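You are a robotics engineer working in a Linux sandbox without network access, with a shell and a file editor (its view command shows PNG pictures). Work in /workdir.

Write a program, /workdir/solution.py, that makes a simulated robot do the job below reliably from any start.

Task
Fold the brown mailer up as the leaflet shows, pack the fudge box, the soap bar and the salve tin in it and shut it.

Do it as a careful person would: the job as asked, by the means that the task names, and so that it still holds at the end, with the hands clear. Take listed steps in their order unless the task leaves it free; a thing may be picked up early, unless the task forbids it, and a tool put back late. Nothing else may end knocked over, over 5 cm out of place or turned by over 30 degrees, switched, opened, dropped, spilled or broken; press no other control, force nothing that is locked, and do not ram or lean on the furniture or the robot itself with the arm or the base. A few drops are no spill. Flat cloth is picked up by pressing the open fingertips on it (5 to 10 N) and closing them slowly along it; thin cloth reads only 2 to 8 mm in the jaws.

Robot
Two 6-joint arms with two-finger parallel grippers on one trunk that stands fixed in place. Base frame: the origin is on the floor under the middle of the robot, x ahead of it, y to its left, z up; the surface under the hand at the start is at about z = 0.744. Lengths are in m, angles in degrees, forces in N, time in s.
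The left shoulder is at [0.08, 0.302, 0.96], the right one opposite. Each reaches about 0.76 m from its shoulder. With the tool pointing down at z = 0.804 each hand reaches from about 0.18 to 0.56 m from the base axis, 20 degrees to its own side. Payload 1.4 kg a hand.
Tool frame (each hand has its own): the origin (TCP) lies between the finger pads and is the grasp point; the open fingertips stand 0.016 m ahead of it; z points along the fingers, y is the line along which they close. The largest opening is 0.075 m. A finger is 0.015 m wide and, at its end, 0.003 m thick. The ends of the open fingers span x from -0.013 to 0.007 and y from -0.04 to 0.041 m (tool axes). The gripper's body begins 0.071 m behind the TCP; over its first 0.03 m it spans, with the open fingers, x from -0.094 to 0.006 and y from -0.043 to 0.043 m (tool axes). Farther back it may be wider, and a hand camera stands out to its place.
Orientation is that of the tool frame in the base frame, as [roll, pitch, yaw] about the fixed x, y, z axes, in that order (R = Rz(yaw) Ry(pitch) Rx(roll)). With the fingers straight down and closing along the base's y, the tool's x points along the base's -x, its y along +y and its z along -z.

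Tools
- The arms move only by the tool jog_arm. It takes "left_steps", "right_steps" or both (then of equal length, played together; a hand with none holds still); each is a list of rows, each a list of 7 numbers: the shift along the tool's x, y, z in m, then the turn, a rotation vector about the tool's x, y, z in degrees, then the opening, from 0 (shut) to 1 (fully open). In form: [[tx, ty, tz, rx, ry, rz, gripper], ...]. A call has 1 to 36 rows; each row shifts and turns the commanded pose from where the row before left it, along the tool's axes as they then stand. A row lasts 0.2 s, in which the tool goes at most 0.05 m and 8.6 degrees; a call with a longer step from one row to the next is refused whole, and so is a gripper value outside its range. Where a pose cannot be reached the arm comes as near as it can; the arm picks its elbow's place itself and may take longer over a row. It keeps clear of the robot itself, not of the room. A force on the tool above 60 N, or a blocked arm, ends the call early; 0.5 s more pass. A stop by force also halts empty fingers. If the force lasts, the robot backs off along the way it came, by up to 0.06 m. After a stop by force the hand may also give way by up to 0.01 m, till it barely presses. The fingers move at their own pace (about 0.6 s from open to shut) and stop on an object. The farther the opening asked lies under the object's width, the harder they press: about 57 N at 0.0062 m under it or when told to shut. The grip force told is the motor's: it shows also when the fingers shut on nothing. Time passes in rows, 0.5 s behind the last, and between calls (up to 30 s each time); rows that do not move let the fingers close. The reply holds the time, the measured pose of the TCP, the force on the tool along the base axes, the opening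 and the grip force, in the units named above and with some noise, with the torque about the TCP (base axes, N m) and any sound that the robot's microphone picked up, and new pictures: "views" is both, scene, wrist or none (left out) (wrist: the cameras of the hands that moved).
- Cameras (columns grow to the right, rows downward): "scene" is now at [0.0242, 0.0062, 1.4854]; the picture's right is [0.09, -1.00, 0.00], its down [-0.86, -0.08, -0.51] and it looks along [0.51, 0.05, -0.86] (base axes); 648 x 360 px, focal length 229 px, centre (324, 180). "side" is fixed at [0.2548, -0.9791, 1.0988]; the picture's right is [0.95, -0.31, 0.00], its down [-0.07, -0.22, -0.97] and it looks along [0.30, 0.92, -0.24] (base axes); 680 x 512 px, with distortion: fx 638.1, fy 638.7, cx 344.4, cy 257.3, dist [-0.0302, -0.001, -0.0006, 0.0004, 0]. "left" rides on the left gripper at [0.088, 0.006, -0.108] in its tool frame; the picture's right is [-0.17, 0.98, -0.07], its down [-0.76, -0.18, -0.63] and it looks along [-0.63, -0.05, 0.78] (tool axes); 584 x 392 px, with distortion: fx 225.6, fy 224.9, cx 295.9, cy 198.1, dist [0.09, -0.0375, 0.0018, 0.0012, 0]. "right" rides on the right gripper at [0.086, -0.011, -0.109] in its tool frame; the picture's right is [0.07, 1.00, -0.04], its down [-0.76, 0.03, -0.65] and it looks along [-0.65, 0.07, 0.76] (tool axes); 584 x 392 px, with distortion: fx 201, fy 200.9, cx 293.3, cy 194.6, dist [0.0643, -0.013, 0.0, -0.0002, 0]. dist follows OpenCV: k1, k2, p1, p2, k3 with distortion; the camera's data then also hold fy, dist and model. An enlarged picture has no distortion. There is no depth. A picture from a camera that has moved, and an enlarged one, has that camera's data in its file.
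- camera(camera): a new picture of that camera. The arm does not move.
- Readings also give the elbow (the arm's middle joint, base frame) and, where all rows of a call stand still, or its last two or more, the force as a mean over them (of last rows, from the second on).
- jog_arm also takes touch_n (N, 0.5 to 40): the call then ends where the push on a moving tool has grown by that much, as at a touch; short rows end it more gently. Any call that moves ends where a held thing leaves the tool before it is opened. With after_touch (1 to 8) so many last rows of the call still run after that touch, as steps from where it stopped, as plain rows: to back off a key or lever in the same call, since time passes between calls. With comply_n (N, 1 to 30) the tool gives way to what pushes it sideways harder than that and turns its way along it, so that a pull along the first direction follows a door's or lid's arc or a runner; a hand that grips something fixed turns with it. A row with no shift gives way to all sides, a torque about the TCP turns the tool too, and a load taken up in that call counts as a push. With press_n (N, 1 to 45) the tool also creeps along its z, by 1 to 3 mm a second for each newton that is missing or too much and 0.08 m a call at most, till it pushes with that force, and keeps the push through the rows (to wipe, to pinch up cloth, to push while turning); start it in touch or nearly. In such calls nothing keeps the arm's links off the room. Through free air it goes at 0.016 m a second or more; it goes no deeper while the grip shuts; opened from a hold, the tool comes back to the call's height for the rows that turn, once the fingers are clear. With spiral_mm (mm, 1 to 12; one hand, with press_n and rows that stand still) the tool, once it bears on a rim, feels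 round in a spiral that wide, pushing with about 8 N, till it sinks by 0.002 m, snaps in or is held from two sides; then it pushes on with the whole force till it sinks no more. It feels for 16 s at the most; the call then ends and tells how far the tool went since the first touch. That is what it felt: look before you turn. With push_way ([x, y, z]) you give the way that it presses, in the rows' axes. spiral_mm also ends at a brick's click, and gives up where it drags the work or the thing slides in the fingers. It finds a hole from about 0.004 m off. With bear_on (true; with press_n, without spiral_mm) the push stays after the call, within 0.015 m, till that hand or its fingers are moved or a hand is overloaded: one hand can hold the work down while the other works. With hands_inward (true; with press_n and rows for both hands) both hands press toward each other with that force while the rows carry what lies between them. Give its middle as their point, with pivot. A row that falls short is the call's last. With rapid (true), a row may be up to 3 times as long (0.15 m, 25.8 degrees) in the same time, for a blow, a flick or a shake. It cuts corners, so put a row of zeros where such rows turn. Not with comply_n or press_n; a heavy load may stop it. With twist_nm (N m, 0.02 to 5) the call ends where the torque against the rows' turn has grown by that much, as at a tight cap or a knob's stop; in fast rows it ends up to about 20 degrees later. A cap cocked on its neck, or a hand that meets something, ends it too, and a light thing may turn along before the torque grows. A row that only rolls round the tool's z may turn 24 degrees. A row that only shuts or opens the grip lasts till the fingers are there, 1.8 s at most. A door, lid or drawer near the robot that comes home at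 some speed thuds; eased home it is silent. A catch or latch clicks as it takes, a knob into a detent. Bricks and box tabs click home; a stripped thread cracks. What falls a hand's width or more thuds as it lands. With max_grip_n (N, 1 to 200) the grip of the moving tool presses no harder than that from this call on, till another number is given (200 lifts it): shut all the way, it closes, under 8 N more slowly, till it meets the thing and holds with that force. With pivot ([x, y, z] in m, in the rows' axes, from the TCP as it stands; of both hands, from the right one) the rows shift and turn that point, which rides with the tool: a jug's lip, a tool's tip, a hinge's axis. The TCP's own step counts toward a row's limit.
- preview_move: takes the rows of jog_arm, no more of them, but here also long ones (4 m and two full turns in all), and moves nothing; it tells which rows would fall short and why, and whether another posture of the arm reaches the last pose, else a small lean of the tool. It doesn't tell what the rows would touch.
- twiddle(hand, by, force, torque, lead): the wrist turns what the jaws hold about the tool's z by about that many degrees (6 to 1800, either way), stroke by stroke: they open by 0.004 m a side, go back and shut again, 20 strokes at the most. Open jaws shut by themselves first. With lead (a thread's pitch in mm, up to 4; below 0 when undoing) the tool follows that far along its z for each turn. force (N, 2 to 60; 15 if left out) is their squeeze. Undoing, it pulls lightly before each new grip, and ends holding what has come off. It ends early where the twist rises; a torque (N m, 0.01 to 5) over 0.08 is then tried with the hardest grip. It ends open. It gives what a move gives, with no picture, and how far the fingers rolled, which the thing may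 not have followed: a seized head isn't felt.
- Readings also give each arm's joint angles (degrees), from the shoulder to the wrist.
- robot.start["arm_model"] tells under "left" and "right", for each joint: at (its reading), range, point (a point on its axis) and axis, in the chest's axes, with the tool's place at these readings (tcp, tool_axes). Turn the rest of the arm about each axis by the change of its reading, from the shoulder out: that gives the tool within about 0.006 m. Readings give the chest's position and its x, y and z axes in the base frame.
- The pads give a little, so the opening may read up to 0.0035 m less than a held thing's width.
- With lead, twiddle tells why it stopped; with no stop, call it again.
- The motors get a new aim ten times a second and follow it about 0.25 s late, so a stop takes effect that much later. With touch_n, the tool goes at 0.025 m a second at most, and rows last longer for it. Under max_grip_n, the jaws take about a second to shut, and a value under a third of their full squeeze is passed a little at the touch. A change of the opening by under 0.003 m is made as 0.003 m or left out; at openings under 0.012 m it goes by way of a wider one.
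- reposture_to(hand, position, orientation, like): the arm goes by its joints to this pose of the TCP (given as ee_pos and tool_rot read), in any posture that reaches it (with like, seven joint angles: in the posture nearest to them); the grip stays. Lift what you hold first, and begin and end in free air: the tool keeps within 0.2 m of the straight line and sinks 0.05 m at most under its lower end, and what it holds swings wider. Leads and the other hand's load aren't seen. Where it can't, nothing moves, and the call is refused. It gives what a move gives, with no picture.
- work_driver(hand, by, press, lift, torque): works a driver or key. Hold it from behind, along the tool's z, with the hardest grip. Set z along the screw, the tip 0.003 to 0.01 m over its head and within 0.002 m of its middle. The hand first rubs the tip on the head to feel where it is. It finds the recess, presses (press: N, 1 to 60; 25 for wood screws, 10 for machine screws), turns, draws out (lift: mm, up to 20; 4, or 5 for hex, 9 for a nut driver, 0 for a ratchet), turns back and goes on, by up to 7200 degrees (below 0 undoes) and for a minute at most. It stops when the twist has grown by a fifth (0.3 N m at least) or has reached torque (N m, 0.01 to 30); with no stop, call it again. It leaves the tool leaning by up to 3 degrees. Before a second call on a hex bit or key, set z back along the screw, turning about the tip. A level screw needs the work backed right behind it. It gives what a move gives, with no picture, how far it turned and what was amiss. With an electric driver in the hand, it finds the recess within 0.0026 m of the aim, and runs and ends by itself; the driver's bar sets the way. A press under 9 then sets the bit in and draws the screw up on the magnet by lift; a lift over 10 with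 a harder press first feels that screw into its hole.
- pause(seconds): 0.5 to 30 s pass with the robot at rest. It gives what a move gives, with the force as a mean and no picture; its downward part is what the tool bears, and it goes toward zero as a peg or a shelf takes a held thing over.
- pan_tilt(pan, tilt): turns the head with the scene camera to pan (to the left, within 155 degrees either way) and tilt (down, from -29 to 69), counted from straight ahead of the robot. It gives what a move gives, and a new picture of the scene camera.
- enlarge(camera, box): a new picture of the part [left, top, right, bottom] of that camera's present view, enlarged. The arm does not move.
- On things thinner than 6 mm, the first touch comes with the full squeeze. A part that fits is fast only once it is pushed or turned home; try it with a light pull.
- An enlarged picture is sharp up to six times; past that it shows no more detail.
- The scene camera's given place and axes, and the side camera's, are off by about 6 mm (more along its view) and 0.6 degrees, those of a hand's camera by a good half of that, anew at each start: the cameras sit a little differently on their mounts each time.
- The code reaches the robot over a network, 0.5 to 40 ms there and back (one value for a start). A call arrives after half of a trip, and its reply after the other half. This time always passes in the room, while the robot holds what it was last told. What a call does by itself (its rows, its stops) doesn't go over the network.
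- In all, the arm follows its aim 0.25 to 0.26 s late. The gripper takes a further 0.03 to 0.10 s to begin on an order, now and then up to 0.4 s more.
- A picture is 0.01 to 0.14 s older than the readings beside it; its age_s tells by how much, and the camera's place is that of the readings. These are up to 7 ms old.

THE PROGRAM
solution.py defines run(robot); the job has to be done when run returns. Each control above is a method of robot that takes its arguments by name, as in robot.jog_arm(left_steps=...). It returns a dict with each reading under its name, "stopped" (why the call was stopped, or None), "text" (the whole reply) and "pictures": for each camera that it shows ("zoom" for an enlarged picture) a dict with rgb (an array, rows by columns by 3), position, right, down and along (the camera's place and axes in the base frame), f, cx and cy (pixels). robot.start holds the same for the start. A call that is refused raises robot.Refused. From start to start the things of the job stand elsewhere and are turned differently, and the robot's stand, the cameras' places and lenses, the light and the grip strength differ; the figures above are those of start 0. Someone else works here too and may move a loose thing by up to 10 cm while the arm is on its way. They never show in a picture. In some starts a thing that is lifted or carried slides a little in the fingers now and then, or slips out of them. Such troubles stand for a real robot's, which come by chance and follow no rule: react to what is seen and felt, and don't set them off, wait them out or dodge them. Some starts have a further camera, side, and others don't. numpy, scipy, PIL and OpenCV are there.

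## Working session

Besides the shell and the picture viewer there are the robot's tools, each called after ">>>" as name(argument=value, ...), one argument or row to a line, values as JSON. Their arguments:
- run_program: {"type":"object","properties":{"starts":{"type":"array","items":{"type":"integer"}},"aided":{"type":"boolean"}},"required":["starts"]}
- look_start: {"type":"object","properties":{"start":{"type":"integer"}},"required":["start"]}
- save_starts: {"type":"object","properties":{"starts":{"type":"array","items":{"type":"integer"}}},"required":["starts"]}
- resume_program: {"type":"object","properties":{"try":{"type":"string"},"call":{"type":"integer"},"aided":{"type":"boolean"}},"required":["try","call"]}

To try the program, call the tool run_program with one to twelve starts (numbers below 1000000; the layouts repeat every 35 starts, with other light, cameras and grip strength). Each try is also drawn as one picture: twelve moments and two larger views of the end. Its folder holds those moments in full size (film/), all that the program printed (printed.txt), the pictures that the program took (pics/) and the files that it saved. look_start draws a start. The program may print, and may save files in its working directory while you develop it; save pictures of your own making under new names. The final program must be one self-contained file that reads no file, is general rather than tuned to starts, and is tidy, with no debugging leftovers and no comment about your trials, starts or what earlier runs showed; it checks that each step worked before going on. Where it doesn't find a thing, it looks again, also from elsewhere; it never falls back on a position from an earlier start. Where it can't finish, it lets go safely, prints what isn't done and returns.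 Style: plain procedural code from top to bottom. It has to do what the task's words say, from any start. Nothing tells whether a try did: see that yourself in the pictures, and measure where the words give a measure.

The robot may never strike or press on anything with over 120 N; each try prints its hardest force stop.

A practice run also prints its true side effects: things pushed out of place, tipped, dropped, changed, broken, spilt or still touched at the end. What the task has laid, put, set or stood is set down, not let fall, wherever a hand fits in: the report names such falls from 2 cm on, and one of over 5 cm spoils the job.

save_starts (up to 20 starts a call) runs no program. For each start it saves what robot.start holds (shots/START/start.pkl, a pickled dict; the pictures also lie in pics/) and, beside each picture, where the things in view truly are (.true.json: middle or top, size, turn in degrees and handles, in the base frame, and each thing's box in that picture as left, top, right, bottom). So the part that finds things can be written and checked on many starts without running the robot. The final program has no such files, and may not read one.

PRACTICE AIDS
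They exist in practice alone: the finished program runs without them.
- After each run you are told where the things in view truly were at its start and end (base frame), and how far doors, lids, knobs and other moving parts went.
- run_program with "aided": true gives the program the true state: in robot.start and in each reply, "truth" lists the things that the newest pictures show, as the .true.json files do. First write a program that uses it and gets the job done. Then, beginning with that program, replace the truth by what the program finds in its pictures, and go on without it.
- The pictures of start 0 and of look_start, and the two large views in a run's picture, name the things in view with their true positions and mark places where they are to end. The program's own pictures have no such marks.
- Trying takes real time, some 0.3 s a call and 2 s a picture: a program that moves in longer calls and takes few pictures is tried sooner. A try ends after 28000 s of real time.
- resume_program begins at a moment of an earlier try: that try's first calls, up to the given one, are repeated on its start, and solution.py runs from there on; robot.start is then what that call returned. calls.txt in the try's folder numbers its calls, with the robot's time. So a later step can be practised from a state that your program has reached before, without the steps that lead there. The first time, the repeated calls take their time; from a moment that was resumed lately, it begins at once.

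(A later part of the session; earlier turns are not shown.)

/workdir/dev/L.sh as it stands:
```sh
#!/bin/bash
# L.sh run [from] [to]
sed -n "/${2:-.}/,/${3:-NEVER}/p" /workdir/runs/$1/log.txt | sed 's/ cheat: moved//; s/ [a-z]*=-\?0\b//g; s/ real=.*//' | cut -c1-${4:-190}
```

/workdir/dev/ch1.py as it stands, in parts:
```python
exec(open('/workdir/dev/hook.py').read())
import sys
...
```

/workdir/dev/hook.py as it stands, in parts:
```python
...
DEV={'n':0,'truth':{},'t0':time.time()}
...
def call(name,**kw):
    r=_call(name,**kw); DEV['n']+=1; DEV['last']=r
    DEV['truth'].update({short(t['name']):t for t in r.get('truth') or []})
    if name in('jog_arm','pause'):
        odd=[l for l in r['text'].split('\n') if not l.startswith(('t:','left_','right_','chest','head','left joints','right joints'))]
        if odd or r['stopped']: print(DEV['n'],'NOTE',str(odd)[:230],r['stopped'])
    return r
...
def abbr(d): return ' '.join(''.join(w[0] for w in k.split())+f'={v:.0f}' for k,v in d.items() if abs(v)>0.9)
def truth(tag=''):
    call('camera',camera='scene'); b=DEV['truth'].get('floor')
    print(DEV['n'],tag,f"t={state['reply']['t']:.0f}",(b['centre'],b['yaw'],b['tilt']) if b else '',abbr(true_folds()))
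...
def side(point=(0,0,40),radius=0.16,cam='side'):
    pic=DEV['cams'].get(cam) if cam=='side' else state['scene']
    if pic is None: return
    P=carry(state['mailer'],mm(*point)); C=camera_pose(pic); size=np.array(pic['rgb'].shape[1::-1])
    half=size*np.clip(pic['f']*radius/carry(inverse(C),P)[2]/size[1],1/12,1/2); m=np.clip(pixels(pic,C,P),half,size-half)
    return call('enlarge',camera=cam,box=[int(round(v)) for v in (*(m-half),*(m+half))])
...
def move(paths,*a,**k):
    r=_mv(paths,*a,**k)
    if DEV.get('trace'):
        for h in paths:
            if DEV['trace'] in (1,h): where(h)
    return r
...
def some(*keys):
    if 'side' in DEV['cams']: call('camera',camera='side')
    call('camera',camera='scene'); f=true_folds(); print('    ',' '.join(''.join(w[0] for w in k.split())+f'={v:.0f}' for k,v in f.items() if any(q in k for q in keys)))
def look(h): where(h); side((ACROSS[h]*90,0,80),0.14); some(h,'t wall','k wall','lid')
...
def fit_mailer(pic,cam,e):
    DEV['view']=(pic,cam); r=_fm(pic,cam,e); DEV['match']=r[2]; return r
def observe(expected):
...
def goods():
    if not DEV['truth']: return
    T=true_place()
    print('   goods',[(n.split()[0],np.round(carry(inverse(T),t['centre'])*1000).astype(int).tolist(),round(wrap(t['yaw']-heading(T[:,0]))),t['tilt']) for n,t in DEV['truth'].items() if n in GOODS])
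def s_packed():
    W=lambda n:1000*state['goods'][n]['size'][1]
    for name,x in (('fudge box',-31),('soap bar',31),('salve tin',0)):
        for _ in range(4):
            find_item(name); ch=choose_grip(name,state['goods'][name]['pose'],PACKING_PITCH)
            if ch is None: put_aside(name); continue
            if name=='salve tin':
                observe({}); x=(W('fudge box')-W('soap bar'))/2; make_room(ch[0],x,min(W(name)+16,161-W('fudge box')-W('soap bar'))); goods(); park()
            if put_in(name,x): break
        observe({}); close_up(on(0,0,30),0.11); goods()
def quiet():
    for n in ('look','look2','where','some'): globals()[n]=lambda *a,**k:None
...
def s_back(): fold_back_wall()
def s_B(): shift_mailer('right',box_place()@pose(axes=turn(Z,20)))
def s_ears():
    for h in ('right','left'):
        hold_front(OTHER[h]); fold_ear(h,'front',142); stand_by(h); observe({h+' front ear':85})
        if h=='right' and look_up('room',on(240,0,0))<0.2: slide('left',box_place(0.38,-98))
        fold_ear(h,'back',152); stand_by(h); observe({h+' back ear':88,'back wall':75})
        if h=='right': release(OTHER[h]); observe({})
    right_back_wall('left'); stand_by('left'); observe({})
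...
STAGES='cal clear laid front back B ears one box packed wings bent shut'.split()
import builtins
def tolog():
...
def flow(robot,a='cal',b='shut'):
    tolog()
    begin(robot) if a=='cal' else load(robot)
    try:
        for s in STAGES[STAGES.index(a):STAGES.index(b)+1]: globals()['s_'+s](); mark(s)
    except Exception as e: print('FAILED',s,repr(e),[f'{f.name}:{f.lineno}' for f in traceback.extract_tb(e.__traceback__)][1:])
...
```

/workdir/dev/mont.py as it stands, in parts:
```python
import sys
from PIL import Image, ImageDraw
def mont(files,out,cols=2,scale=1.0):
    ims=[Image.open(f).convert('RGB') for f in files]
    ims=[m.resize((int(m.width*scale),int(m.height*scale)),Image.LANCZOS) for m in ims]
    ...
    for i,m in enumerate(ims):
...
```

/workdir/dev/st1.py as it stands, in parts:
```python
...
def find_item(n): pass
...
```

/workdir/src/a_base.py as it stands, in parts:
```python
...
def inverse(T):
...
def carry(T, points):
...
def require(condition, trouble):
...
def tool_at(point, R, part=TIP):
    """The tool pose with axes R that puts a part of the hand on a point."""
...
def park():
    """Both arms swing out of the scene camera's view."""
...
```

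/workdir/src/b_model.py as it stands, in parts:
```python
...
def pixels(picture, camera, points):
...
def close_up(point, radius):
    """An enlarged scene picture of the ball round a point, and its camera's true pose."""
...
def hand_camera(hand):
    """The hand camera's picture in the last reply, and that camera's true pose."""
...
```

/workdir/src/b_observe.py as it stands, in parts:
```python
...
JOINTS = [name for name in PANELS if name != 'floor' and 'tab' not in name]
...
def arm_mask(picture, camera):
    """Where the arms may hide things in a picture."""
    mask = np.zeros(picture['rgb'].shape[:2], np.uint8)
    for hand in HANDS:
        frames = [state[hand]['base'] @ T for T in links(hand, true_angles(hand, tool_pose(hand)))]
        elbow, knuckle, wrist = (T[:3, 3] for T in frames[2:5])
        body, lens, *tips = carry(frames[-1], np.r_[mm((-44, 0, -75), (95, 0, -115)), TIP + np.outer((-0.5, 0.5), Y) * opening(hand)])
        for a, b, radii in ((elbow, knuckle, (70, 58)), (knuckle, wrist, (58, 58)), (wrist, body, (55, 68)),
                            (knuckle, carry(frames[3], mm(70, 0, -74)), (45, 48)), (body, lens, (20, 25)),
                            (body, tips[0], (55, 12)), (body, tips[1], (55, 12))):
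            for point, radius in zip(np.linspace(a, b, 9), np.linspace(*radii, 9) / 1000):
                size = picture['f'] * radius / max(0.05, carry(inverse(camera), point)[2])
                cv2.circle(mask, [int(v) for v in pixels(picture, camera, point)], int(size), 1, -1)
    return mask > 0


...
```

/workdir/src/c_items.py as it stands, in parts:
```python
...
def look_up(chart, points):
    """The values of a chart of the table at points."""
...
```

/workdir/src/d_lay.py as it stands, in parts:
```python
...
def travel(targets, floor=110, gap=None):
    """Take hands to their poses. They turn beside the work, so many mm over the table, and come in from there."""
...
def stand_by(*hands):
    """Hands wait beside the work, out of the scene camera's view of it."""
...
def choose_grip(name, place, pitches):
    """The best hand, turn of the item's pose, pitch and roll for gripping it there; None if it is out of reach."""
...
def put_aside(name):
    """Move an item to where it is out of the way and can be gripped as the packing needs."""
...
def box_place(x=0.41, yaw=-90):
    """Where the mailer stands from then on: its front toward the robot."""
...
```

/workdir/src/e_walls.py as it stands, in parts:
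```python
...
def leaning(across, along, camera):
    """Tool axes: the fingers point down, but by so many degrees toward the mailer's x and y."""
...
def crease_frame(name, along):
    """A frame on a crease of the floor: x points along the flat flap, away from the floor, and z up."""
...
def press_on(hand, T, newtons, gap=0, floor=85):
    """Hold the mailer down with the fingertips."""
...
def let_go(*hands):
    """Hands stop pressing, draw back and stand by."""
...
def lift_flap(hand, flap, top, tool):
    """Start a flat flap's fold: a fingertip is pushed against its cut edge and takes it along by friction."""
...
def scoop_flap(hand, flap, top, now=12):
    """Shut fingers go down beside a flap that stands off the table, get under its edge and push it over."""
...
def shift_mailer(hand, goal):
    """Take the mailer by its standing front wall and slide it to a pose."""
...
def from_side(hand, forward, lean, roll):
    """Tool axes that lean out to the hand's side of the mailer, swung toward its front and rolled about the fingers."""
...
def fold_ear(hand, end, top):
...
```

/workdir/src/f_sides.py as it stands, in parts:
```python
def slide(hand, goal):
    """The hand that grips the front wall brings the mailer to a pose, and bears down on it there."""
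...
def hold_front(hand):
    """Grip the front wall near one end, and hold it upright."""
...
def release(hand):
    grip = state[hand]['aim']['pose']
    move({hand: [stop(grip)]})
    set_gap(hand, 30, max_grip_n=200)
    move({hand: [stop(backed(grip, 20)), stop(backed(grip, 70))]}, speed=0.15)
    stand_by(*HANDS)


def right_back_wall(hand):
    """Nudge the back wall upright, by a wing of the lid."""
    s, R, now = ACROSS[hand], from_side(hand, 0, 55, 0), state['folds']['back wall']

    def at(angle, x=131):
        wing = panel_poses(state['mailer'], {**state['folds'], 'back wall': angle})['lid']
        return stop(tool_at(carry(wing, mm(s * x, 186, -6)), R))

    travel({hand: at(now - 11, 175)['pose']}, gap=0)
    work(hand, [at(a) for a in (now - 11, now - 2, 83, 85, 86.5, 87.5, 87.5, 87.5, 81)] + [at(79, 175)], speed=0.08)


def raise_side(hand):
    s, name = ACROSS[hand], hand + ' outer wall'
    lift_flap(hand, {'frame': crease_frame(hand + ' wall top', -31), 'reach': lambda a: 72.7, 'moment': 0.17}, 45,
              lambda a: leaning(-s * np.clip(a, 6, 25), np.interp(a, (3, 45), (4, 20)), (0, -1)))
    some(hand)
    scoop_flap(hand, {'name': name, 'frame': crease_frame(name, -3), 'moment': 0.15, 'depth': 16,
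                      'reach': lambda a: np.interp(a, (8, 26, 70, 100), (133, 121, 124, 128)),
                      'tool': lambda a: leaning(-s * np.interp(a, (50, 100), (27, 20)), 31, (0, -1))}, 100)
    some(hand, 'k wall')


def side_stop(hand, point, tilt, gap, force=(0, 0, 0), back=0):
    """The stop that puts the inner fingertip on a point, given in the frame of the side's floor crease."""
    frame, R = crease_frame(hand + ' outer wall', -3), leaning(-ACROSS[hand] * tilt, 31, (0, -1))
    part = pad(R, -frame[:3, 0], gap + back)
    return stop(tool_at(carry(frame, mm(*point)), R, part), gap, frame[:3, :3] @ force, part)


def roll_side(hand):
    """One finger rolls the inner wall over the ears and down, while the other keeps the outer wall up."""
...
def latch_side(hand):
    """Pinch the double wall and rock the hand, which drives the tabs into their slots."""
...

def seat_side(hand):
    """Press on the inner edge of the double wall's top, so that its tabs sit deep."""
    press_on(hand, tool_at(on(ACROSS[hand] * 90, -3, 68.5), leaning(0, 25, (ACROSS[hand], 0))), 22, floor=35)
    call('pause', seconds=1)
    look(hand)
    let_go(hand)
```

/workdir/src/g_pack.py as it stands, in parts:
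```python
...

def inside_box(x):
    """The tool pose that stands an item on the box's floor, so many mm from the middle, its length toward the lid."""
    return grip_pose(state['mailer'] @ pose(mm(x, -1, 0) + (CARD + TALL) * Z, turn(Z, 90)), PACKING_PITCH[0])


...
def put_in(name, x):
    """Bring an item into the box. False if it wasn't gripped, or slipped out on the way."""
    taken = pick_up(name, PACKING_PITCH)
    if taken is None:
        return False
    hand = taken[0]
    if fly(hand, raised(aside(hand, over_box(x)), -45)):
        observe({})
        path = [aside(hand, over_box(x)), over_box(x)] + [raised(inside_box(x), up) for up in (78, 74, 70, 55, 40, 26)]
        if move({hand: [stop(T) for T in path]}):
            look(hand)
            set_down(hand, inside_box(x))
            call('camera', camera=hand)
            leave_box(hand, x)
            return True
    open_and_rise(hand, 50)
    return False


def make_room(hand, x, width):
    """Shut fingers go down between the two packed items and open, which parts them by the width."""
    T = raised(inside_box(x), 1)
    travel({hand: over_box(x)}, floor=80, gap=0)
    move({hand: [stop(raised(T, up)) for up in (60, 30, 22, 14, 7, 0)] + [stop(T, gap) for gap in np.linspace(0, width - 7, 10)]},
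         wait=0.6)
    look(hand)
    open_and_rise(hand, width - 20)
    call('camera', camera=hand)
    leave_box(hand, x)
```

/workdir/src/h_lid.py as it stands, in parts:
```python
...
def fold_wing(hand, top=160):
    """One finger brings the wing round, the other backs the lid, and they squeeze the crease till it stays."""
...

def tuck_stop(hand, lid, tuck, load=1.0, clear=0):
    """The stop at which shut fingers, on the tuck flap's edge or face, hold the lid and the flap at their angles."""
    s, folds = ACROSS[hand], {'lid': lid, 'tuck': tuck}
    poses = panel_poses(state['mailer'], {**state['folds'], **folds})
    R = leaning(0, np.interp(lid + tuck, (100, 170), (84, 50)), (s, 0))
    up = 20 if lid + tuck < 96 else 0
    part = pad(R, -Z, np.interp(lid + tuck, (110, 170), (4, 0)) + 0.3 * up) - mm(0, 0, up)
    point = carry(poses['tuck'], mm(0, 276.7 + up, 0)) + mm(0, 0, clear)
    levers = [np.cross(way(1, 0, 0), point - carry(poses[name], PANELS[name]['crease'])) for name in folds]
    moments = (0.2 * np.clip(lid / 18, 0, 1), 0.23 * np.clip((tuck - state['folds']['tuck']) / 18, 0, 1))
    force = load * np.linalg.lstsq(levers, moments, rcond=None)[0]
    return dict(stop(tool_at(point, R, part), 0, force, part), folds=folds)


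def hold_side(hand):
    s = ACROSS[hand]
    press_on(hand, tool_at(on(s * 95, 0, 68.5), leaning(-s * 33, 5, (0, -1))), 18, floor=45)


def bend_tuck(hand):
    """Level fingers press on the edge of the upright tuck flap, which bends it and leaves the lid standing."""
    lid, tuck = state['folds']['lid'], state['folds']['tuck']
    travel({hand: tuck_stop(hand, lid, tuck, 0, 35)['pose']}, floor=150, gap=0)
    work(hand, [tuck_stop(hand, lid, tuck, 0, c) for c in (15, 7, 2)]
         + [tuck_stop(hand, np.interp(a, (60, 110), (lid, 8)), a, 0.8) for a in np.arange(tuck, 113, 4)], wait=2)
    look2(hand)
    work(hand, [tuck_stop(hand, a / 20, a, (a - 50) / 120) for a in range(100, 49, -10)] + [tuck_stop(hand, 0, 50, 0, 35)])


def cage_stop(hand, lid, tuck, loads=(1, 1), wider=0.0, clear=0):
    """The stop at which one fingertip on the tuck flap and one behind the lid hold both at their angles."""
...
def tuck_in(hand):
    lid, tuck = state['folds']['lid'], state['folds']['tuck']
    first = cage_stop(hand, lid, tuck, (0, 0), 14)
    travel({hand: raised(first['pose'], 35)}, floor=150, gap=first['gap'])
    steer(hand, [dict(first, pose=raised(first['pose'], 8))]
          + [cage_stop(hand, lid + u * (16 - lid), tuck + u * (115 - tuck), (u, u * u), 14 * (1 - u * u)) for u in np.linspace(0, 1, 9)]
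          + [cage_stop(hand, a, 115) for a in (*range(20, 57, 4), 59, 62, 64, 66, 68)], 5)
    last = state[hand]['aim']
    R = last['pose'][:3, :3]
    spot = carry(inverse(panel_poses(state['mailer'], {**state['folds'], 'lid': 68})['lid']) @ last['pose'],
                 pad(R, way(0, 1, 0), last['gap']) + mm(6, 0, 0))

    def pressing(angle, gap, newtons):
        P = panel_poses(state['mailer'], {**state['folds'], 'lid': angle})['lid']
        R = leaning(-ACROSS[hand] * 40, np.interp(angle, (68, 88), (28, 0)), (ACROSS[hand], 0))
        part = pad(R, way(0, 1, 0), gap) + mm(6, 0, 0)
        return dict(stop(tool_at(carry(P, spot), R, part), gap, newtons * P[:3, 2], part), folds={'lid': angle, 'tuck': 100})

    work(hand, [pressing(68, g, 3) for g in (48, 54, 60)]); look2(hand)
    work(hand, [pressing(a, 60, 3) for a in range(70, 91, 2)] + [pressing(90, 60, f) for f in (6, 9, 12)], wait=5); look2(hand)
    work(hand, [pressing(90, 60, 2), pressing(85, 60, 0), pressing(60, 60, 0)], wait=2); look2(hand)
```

View /workdir/pics/m.png

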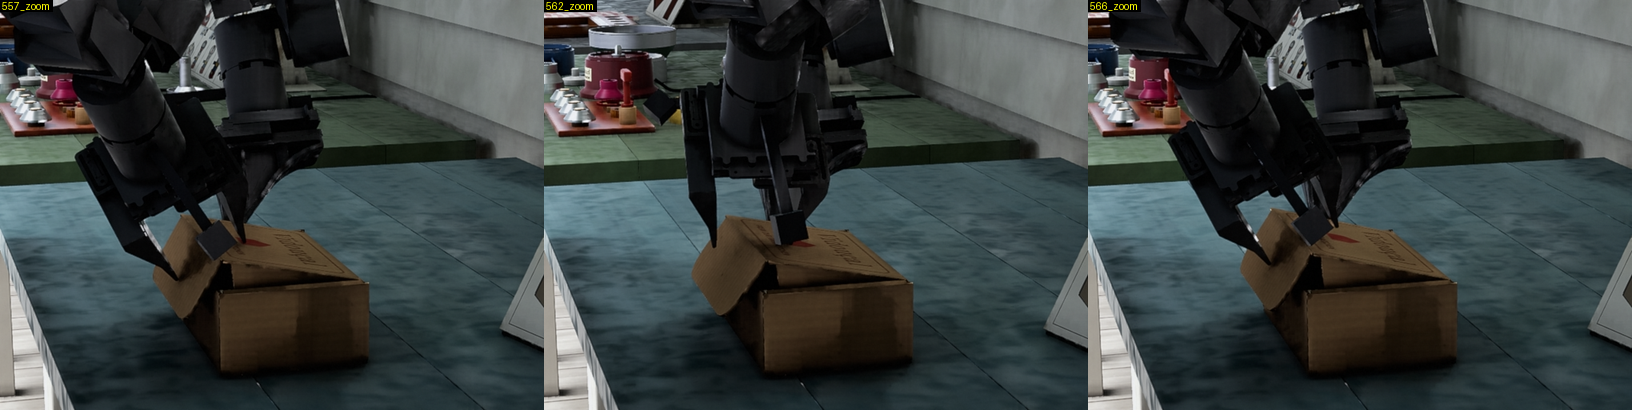

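```bash
cd /workdir && dev/L.sh 105_start22 "SAVED wings" NEVER 200; dev/L.sh 100_start14 "SAVED wings" NEVER 200
```

```text
SAVED wings at call 434 t=564
     rw=94 l=6 bw=90 t=120 lw=92
s_bent 446 t=584 [ 1.2 -0.1] 0.1 fw=90 bw=90 t=67 lfe=90 lbe=90 low=90 lwt=78 liw=102 lw=92 rfe=90 rbe=90 row=90 rwt=92 riw=88 rw=94
SAVED bent at call 448 t=585
     rw=94 l=74 bw=91 t=101 lw=92
     rw=94 l=91 bw=91 t=88 lw=92
     rw=94 l=91 bw=91 t=88 lw=92
s_shut 471 t=615 [ 0.8 -5.2] -1.8 fw=89 bw=91 l=91 t=88 lfe=90 lbe=90 low=90 lwt=78 liw=102 lw=92 rfe=90 rbe=90 row=90 rwt=92 riw=88 rw=94
SAVED shut at call 473 t=616
```

```bash
cd /workdir && python3 - <<'E'
import re
s=open('src/b_observe.py').read()
s=s.replace("""                size = picture['f'] * radius / max(0.05, carry(inverse(camera), point)[2])
                cv2.circle(mask, [int(v) for v in pixels(picture, camera, point)], int(size), 1, -1)
""","""                depth = carry(inverse(camera), point)[2]
                if depth > 0.2:
                    cv2.circle(mask, [int(v) for v in pixels(picture, camera, point)], int(picture['f'] * radius / depth), 1, -1)
""")
open('src/b_observe.py','w').write(s)

s=open('src/e_walls.py').read()
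open('src/e_walls.py','w').write(s)

s=open('src/f_sides.py').read()
a=s.index("def raise_side(hand):"); b=s.index("def side_stop")
s=s[:a]+'''def fold_ears():
    shift_mailer('right', box_place(yaw=-70))
    for hand in ('right', 'left'):
        hold_front(OTHER[hand])
        for end, top in (('front', 142), ('back', 152)):
            name = f'{hand} {end} ear'
            if name == 'right back ear' and look_up('room', on(240, 0, 0)) < 0.2:
                slide('left', box_place(0.38, -98))
            for more in (0, 2, 5, 8):
                if state['folds'][name] < 74:
                    fold_ear(hand, end, top + more)
                    stand_by(hand)
                    observe({name: 86, 'back wall': state['folds']['back wall']})
            require(state['folds'][name] > 68, f'the {name} does not stay in')
        for _ in range(3 * (hand == 'left')):
            if state['folds']['back wall'] < 85:
                right_back_wall(hand)
        release(OTHER[hand])


def raise_side(hand):
    s, name = ACROSS[hand], hand + ' outer wall'
    for _ in range(4):
        lift_flap(hand, {'frame': crease_frame(hand + ' wall top', -31), 'reach': lambda a: 72.7, 'moment': 0.17}, 45,
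                  lambda a: leaning(-s * np.clip(a, 6, 25), np.interp(a, (3, 45), (4, 20)), (0, -1)))
        some(hand)
        scoop_flap(hand, {'name': name, 'frame': crease_frame(name, -3), 'moment': 0.15, 'depth': 16,
                          'reach': lambda a: np.interp(a, (8, 26, 70, 100), (133, 121, 124, 128)),
                          'tool': lambda a: leaning(-s * np.interp(a, (50, 100), (27, 20)), 31, (0, -1))}, 100)
        place = state['mailer']
        observe({name: 88, hand + ' wall top': 15, hand + ' inner wall': 15})
        if state['folds'][name] > 60:
            state['mailer'] = place
            return
        let_go(hand)
        observe({})
    require(False, f'the {name} does not come up')


'''+s[b:]
s=s.replace("""87.5, 81)] + [at(79, 175)], speed=0.08)
""","""87.5, 81)] + [at(79, 175)], speed=0.08)
    stand_by(hand)
    observe({'back wall': 87})
""").replace("""    stand_by(*HANDS)


def right_back""","""    stand_by(*HANDS)
    observe({})


def right_back""")
a=s.index("def seat_side")
s=s[:a]+'''def fold_sides():
    """Each side wall is raised, rolled over the ears and latched; a press on its top seats the tabs."""
    for hand, s in ACROSS.items():
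        hold_front(OTHER[hand])
        raise_side(hand)
        roll_side(hand)
        latch_side(hand)
        state['locked'] += [name for name in JOINTS if hand in name and 'wing' not in name]
        state['folds'].update(dict.fromkeys(state['locked'], 90))
        release(OTHER[hand])
        some(hand)
        press_on(hand, tool_at(on(s * 90, -3, 68.5), leaning(0, 25, (s, 0))), 22, floor=35)
        call('pause', seconds=1)
        look(hand)
        let_go(hand)
        observe({})
'''
open('src/f_sides.py','w').write(s)

s=open('src/h_lid.py').read()
a=s.index("def hold_side"); b=s.index("def bend_tuck")
hs=s[a:b].replace(", 18, floor",", 28, floor"); s=s[:a]+s[b:]
s=s.replace("def tuck_stop(",'''def fold_wings():
    for hand in ('right', 'left'):
        name = hand + ' wing'
        for _ in range(3):
            if state['folds'][name] < 84:
                hold_front(OTHER[hand])
                fold_wing(hand)
                stand_by(hand)
                observe({name: 93})
                release(OTHER[hand])
        require(state['folds'][name] > 80, f'the {name} does not stay folded')


def tuck_stop(''')
s=s.replace("(115 - tuck)","(120 - tuck)").replace("cage_stop(hand, a, 115)","cage_stop(hand, a, 120)")
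s+='''

def lid_angle(hand):
    """How far the lid is shut, as a hand's camera sees it from the side."""
    travel({hand: tool_at(on(ACROSS[hand] * 110, 0, 220), from_side(hand, 0, 40, 0))}, gap=75)
    move({hand: [state[hand]['aim']]}, wait=0.4, views='wrist')
    _, folds, _ = fit_mailer(*hand_camera(hand), {'lid': 90, 'tuck': 88})
    print('side view',abbr(folds)); pickle.dump((hand_camera(hand),{k:v for k,v in state.items() if k not in('robot','inside','room','scene')}),open(f"H_{DEV['n']}.pkl",'wb')); some('lid','tuck')
    return folds['back wall'] + folds['lid'] - 90


def shut_lid():
    hold_side('left')
    for _ in range(3):
        if state['folds']['tuck'] < 52:
            bend_tuck('right')
            stand_by('right')
            observe({'tuck': 65})
    require(state['folds']['tuck'] > 45, 'the tuck flap does not stay bent')
    tuck_in('right')
    let_go(*HANDS)
    require(lid_angle('right') > 85, 'the lid does not stay shut')
'''
open('src/h_lid.py','w').write(s)

s=open('src/g_pack.py').read()
s=s.replace("def inside_box",hs+"def inside_box").replace("            call('camera', camera=hand)\n","").replace("    call('camera', camera=hand)\n","")
s+='''

def pack_goods():
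    """The fudge box and the soap bar go in first. They are parted, and the tin goes between them."""
    for name, x in (('fudge box', -31), ('soap bar', 31), ('salve tin', 0)):
        for _ in range(6):
            find_item(name)
            choice = choose_grip(name, state['goods'][name]['pose'], PACKING_PITCH)
            if choice is None:
                put_aside(name)
                continue
            observe({})
            hold_side(OTHER[choice[0]])
            if name == 'salve tin':
                fudge, soap, tin = (1000 * state['goods'][name]['size'][1] for name in GOODS)
                x = (fudge - soap) / 2
                observe({})
                make_room(choice[0], x, min(tin + 16, 160 - fudge - soap)); goods()
            done = put_in(name, x)
            let_go(OTHER[choice[0]])
            observe({}); inbox()
            if done:
                break
        else:
            require(False, f'the {name} cannot be packed')
'''
s=s.replace("width - 7, 10)","width - 10, 10)")
open('src/g_pack.py','w').write(s)

s=open('dev/hook.py').read()
a=s.index("def s_packed"); b=s.index("def quiet")
s=s[:a]+'''def inbox():
    v=close_up(on(0,0,30),0.11); goods(); pickle.dump((v,state['mailer'],state['goods'],DEV['truth'],DEV.get('world')),open(f"B_{DEV['n']}.pkl",'wb'))
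'''+s[b:]
a=s.index("def s_B()"); b=s.index("import builtins")
s=s[:a]+'''def s_ears(): fold_ears()
def s_box(): fold_sides()
def s_packed(): pack_goods()
def s_wings(): fold_wings()
def s_shut(): shut_lid(); park(); truth('end')
STAGES='cal clear laid front back ears box packed wings shut'.split()
'''+s[b:]
open('dev/hook.py','w').write(s)
E
cat > solution.py <<'E'
exec(open('/workdir/dev/hook.py').read())
def run(robot):
    flow(robot)
E
cat > dev/L.sh <<'E'
#!/bin/bash
# L.sh run [from] [to] [width]; W=1 keeps the where lines
sed -n "/${2:-.}/,/${3:-NEVER}/p" /workdir/runs/$1/log.txt | { [ -n "$W" ] && cat || grep -v " at \["; } | sed 's/ q \[.*//; s/  */ /g; s/ [a-z]*=-\?0\b//g; s/ real=.*//; s/ true $//; s/array//g; s/fold_//' | cut -c1-${4:-170}
E
```

```text
(no output)
```

>>> run_program(
  starts=[5,28],
  aided=true,
)

```text
start 5: the program ran to its end; ended at 603 s after 421 calls; force stops 0; side effects: farm box front is still touched; picture: runs/107_start5/film.png
truly, at the start (base frame, m): brown mailer middle [0.406, -0.059, 0.741], turned 144.0 degrees; fudge box middle [0.447, 0.377, 0.75], turned 34.0 degrees; brown mailer inside top [0.404, -0.062, 0.743], turned 144.0 degrees; soap bar middle [0.28, 0.287, 0.75], turned 15.0 degrees; salve tin middle [0.315, -0.46, 0.749], turned 4.0 degrees; brown mailer right front ear middle [0.36, 0.085, 0.741], turned to -0.0 degrees (shut 90.0, open 0.0); brown mailer right wall top middle [0.271, 0.038, 0.741], turned to 0.0 degrees (shut 90.0, open 0.0); brown mailer right inner wall middle [0.242, 0.059, 0.741], turned to 0.0 degrees (shut 90.0, open 0.0); brown mailer right outer wall middle [0.3, 0.017, 0.741], turned to -0.0 degrees (shut 90.0, open 0.0); brown mailer back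 wall middle [0.353, -0.133, 0.741], turned to -0.0 degrees (shut 90.0, open 0.0); brown mailer right back ear middle [0.255, -0.061, 0.741], turned to 0.0 degrees (shut 90.0, open 0.0); brown mailer lid middle [0.3, -0.206, 0.741], turned to -0.0 degrees (shut 90.0, open 0.0); brown mailer right lid wing middle [0.21, -0.142, 0.741], turned to 0.0 degrees (shut 90.0, open 0.0); brown mailer front wall middle [0.459, 0.015, 0.741], turned to 0.0 degrees (shut 90.0, open 0.0); brown mailer left back ear middle [0.452, -0.203, 0.741], turned to 0.0 degrees (shut 90.0, open 0.0); brown mailer tuck flap middle [0.25, -0.276, 0.741], turned to -0.0 degrees (shut 90.0, open 0.0)
truly, at the end (base frame, m): brown mailer middle [0.419, 0.004, 0.741], turned -90.0 degrees; fudge box middle [0.412, 0.434, 0.75], turned 35.0 degrees; brown mailer inside top [0.423, 0.004, 0.743], turned -90.0 degrees; soap bar middle [0.312, 0.494, 0.75], turned 41.0 degrees; salve tin middle [0.315, -0.46, 0.749], turned 4.0 degrees; brown mailer right front ear middle [0.386, -0.094, 0.772], turned to 84.1 degrees (shut 90.0, open 0.0); brown mailer front wall middle [0.361, 0.004, 0.774], turned to 91.0 degrees (shut 90.0, open 0.0); brown mailer right back ear middle [0.451, -0.091, 0.773], turned to 89.9 degrees (shut 90.0, open 0.0); brown mailer right outer wall middle [0.419, -0.127, 0.741], turned to 0.1 degrees (shut 90.0, open 0.0); brown mailer right wall top middle [0.418, -0.163, 0.741], turned to -0.3 degrees (shut 90.0, open 0.0); brown mailer back wall middle [0.478, 0.003, 0.774], turned to 90.1 degrees (shut 90.0, open 0.0); brown mailer right lid wing middle [0.484, -0.108, 0.864], turned to 0.0 degrees (shut 90.0, open 0.0); brown mailer right inner wall middle [0.418, -0.198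, 0.741], turned to 0.3 degrees (shut 90.0, open 0.0); brown mailer lid middle [0.485, 0.003, 0.863], turned to -7.0 degrees (shut 90.0, open 0.0); brown mailer left front ear middle [0.387, 0.104, 0.772], turned to 77.8 degrees (shut 90.0, open 0.0); brown mailer left back ear middle [0.452, 0.1, 0.773], turned to 86.8 degrees (shut 90.0, open 0.0)
truly, parts that move: brown mailer right front ear turns from 90 (shut) to 0 (open) degrees: -0 at the start, -75.6 to 146.2 on the way, 84.1 at the end; brown mailer right wall top turns from 90 (shut) to 0 (open) degrees: 0 at the start, -0.4 to 0 on the way, -0.3 at the end; brown mailer right inner wall turns from 90 (shut) to 0 (open) degrees: 0 at the start, 0 to 0.4 on the way, 0.3 at the end; brown mailer right outer wall turns from 90 (shut) to 0 (open) degrees: -0 at the start, -0 to 0.1 on the way, 0.1 at the end; brown mailer back wall turns from 90 (shut) to 0 (open) degrees: -0 at the start, -0 to 159.8 on the way, 90.1 at the end; brown mailer right back ear turns from 90 (shut) to 0 (open) degrees: 0 at the start, -70 to 155.6 on the way, 89.9 at the end; brown mailer lid turns from 90 (shut) to 0 (open) degrees: -0 at the start, -20.9 to 3.2 on the way, -7 at the end; brown mailer right lid wing turns from 90 (shut) to 0 (open) degrees: 0 at the start, 0 to 0.1 on the way, 0 at the end
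FAILED box RuntimeError('the left outer wall does not come up') ['s_box:128', 'fold_sides:128', 'raise_side:83', 'require:95']

start 28: the program ran to its end; ended at 198 s after 136 calls; force stops 1, the hardest at 60 N; side effects: none; picture: runs/107_start28/film.png
truly, at the start (base frame, m): brown mailer middle [0.455, -0.214, 0.734], turned 149.0 degrees; fudge box middle [0.44, 0.283, 0.743], turned 81.0 degrees; brown mailer inside top [0.453, -0.218, 0.736], turned 149.0 degrees; soap bar middle [0.551, 0.169, 0.742], turned 69.0 degrees; salve tin middle [0.472, -0.636, 0.742], turned -151.0 degrees; brown mailer right lid wing middle [0.266, -0.311, 0.734], turned to 0.0 degrees (shut 90.0, open 0.0); brown mailer right back ear middle [0.305, -0.228, 0.734], turned to -0.0 degrees (shut 90.0, open 0.0); brown mailer back wall middle [0.408, -0.292, 0.734], turned to -0.0 degrees (shut 90.0, open 0.0); brown mailer lid middle [0.361, -0.369, 0.734], turned to -0.0 degrees (shut 90.0, open 0.0); brown mailer right outer wall middle [0.344, -0.146, 0.734], turned to -0.0 degrees (shut 90.0, open 0.0); brown mailer tuck flap middle [0.316, -0.443, 0.734], turned to -0.0 degrees (shut 90.0, open 0.0); brown mailer right wall top middle [0.313, -0.127, 0.734], turned to -0.0 degrees (shut 90.0, open 0.0); brown mailer right inner wall middle [0.283, -0.109, 0.734], turned to -0.0 degrees (shut 90.0, open 0.0); brown mailer left lid wing middle [0.455, -0.428, 0.734], turned to 0.0 degrees (shut 90.0, open 0.0); brown mailer left back ear middle [0.512, -0.354, 0.734], turned to 0.0 degrees (shut 90.0, open 0.0); brown mailer right front ear middle [0.399, -0.074, 0.734], turned to -0.0 degrees (shut 90.0, open 0.0)
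truly, at the end (base frame, m): brown mailer middle [0.406, -0.027, 0.734], turned -1.0 degrees; fudge box middle [0.426, 0.436, 0.743], turned 81.0 degrees; brown mailer inside top [0.406, -0.023, 0.736], turned -1.0 degrees; soap bar middle [0.561, 0.425, 0.742], turned 69.0 degrees; salve tin middle [0.472, -0.636, 0.742], turned -151.0 degrees; brown mailer right inner wall middle [0.608, -0.03, 0.734], turned to 0.0 degrees (shut 90.0, open 0.0); brown mailer right wall top middle [0.572, -0.03, 0.734], turned to -0.0 degrees (shut 90.0, open 0.0); brown mailer right back ear middle [0.528, 0.061, 0.734], turned to 0.0 degrees (shut 90.0, open 0.0); brown mailer right outer wall middle [0.536, -0.029, 0.734], turned to 0.0 degrees (shut 90.0, open 0.0); brown mailer right lid wing middle [0.519, 0.153, 0.734], turned to 0.0 degrees (shut 90.0, open 0.0); brown mailer right front ear middle [0.525, -0.119, 0.734], turned to 0.0 degrees (shut 90.0, open 0.0); brown mailer front wall middle [0.404, -0.119, 0.734], turned to -0.0 degrees (shut 90.0, open 0.0); brown mailer left front ear middle [0.283, -0.116, 0.734], turned to 0.2 degrees (shut 90.0, open 0.0); brown mailer back wall middle [0.407, 0.064, 0.734], turned to -0.0 degrees (shut 90.0, open 0.0); brown mailer lid middle [0.408, 0.154, 0.734], turned to 0.0 degrees (shut 90.0, open 0.0); brown mailer left outer wall middle [0.275, -0.026, 0.734], turned to -0.0 degrees (shut 90.0, open 0.0)
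truly, parts that move: brown mailer right lid wing turns from 90 (shut) to 0 (open) degrees: 0 at the start, 0 to 0 on the way, 0 at the end; brown mailer right back ear turns from 90 (shut) to 0 (open) degrees: -0 at the start, -0 to -0 on the way, 0 at the end; brown mailer back wall turns from 90 (shut) to 0 (open) degrees: -0 at the start, -0 to -0 on the way, -0 at the end; brown mailer lid turns from 90 (shut) to 0 (open) degrees: -0 at the start, -0 to -0 on the way, 0 at the end; brown mailer right outer wall turns from 90 (shut) to 0 (open) degrees: -0 at the start, -0 to -0 on the way, 0 at the end; brown mailer tuck flap turns from 90 (shut) to 0 (open) degrees: -0 at the start, -0 to -0 on the way, -0 at the end; brown mailer right wall top turns from 90 (shut) to 0 (open) degrees: -0 at the start, -0 to -0 on the way, -0 at the end; brown mailer right inner wall turns from 90 (shut) to 0 (open) degrees: -0 at the start, -0 to -0 on the way, 0 at the end
FAILED laid RuntimeError('an arm was stopped on its way') ['s_laid:123', 'lay_square:278', 'push_blank:246', 'move:52', 'move:267', 'require:95']
```

```bash
cd /workdir && dev/L.sh 107_start28 "SAVED clear" | tail -5; dev/L.sh 107_start5 "SAVED laid" | head -48
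```

```text
117 blank [434. -39.] 26.4 | 117 t=172 push ('right', ([386., 1.]), 3.2)
125 blank [395. 9.] 8.2 | 125 t=182 push ('left', ([392., -33.]), -8.0)
133 blank [396. -23.] 1.7 | 133 t=191 push ('left', ([387., -43.]), -11.1)
135 NOTE ['stops so far: 1, the hardest at 60 N', 'stopped in row 10 (left hand): the force on the tool passed its limit at 60 N (the readings are from after the stop); t
FAILED laid RuntimeError('an arm was stopped on its way') ['s_laid:123', 'lay_square:278', 'push_blank:246', 'move:52', 'move:267', 'require:95']
156 blank [382. -22.] -13.8 | SAVED laid at call 158 t=228
 fw=18
 rfe=-73 fw=159 lfe=-73
front_wall 188 t=274 moved 0,0,-0.0 fw=94 lfe=-41 rfe=-40 | err -0.2,-0.1,-0.0
SAVED front at call 190 t=275
back_wall 201 t=295 moved 0,0,-0.0 t=20 | err -0.2,-0.4,0.0
 rfe=-40 bw=159 rbe=-69 l=-19 fw=94 lbe=-69 t=20 lfe=-40
back_wall 223 t=331 moved 1,0,-0.0 bw=93 l=-4 lbe=-37 rbe=-4 | err -0.3,0.4,0.0
SAVED back at call 225 t=333
shift_mailer 234 t=346 moved 2,-3,0.7 lwt=-4 rfe=-43 rbe=-35 | err -0.3,0.6,0.4 true
slide 241 t=356 moved -2,-2,1.5 fw=92 | err -0.8,0.4,0.3
 rfe=146 bw=90 fw=92
ears 251 t=378 moved 0,0,0.0 bw=89 rfe=88 | err -0.7,0.2,0.3 true
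slide 255 t=382 moved -1,3,0.0 fw=92 | err -0.8,0.1,0.4
 bw=81 rbe=156 fw=90
ears 265 t=397 moved -1,-0,0.0 bw=81 rbe=90 | err -1.2,-0.4,0.5 true
release 272 t=403 moved 1,-0,-0.7 | err -0.8,-0.3,0.1
slide 279 t=413 moved 2,-3,0.0 fw=92 | err 0.3,0.3,0.3
 bw=82 fw=92 lfe=150
ears 289 t=433 moved 0,0,0.0 bw=81 lfe=88 | err 0.3,0.3,0.2
 bw=78 fw=92 lbe=150
ears 299 t=449 moved 0,0,0.0 bw=77 lbe=87 | err 0.3,0.1,0.2 true lfe=75
right_back_wall 305 t=458 moved 0,-1,0.0 bw=90 | err 0.2,-0.4,0.2 true lfe=75
release 312 t=464 moved -2,2,0.0 | err -1.0,-0.4,0.1 true lfe=75 rfe=84
SAVED ears at call 314 t=465
slide 320 t=472 moved 1,0,0.0 fw=91 | err 0.3,0.8,0.2 true lfe=75 rfe=84
 lbe=87 lfe=76 lwt=15 liw=7
raise_side 334 t=492 moved -0,-1,0.0 lwt=16 liw=18 | err -0.8,-0.6,0.4 true lfe=76 rfe=84
raise_side 339 t=496 moved 0,0,0.0 | err -0.2,-0.4,0.2 true lfe=76 rfe=84
 lbe=87 lfe=77 low=6 lwt=35 liw=10
raise_side 361 t=528 moved 0,0,0.0 lwt=16 liw=17 | err -0.6,-0.5,0.5 true lfe=77 rfe=84
raise_side 366 t=532 moved 0,1,0.0 | err -0.1,0.6,0.2 true lfe=77 rfe=84
 lbe=87 lfe=77 low=6 lwt=33 liw=9
raise_side 388 t=564 moved 0,0,0.0 lwt=15 liw=17 | err -0.5,0.5,0.5 true lfe=78 rfe=84
raise_side 393 t=567 moved 0,0,0.0 | err 0.0,0.6,0.2 true lfe=78 rfe=84
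 lbe=87 lfe=78 low=7 lwt=34 liw=10
raise_side 415 t=600 moved 0,0,0.0 lwt=15 liw=17 | err -0.4,0.5,0.4 true lfe=78 rfe=84
raise_side 420 t=603 moved 0,0,0.0 | err 0.1,0.6,0.3 true lfe=78 rfe=84
FAILED box RuntimeError('the left outer wall does not come up') ['s_box:128', 'sides:128', 'raise_side:83', 'require:95']
```

```bash
cd /workdir && W=1 dev/L.sh 107_start5 "SAVED ears" | head -14; grep "135 NOTE" runs/107_start28/log.txt; ls runs/107_start5/pics/*.png | sed 's#.*/##' | tr '\n' ' ' | tail -c 600; ls runs/107_start28/film
```

```text
SAVED ears at call 314 t=465
slide 320 t=472 moved 1,0,0.0 fw=91 | err 0.3,0.8,0.2 true lfe=75 rfe=84
325 61 63 left at [-191.3 -36.7 60.1] err [ 8.3 -5.7 -4.4] F [ 2.3 -2.5 0.3] gap 75.0
 lbe=87 lfe=76 lwt=15 liw=7
raise_side 334 t=492 moved -0,-1,0.0 lwt=16 liw=18 | err -0.8,-0.6,0.4 true lfe=76 rfe=84
raise_side 339 t=496 moved 0,0,0.0 | err -0.2,-0.4,0.2 true lfe=76 rfe=84
 lbe=87 lfe=77 low=6 lwt=35 liw=10
raise_side 361 t=528 moved 0,0,0.0 lwt=16 liw=17 | err -0.6,-0.5,0.5 true lfe=77 rfe=84
raise_side 366 t=532 moved 0,1,0.0 | err -0.1,0.6,0.2 true lfe=77 rfe=84
 lbe=87 lfe=77 low=6 lwt=33 liw=9
raise_side 388 t=564 moved 0,0,0.0 lwt=15 liw=17 | err -0.5,0.5,0.5 true lfe=78 rfe=84
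raise_side 393 t=567 moved 0,0,0.0 | err 0.0,0.6,0.2 true lfe=78 rfe=84
 lbe=87 lfe=78 low=7 lwt=34 liw=10
raise_side 415 t=600 moved 0,0,0.0 lwt=15 liw=17 | err -0.4,0.5,0.4 true lfe=78 rfe=84
135 NOTE ['stops so far: 1, the hardest at 60 N', 'stopped in row 10 (left hand): the force on the tool passed its limit at 60 N (the readings are from after the stop); the commanded pose is now the measured one'] stopped in row 10 (left hand): the force on the tool passed its limit at 60 N (the readings are from after the stop); the commanded pose is now the measured one
326_scene.png 327_zoom.png 328_scene.png 332_scene.png 333_zoom.png 334_scene.png 339_scene.png 340_zoom.png 341_scene.png 347_scene.png 348_zoom.png 349_scene.png 355_side.png 356_scene.png 361_scene.png 362_zoom.png 363_scene.png 366_scene.png 367_zoom.png 368_scene.png 382_side.png 383_scene.png 388_scene.png 389_zoom.png 390_scene.png 393_scene.png 394_zoom.png 395_scene.png 409_side.png 410_scene.png 415_scene.png 416_zoom.png 417_scene.png 420_scene.png 421_zoom.png 422_scene.png 436_side.png 437_scene.png 442_scene.png 443_zoom.png 444_scene.png 447_scene.png 448_zoom.png 449_scene.png 00_0s.png
01_21s.png
02_37s.png
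03_59s.png
04_73s.png
05_80s.png
06_102s.png
07_109s.png
08_130s.png
09_156s.png
10_172s.png
11_198s.png
```

```bash
cd /workdir && R=runs/107_start5/pics; python3 dev/mont.py pics/m.png 3 0.9 $R/355_side.png $R/362_zoom.png $R/367_zoom.png $R/389_zoom.png $R/394_zoom.png runs/107_start28/film/11_198s.png
```

```text
(no output)
```

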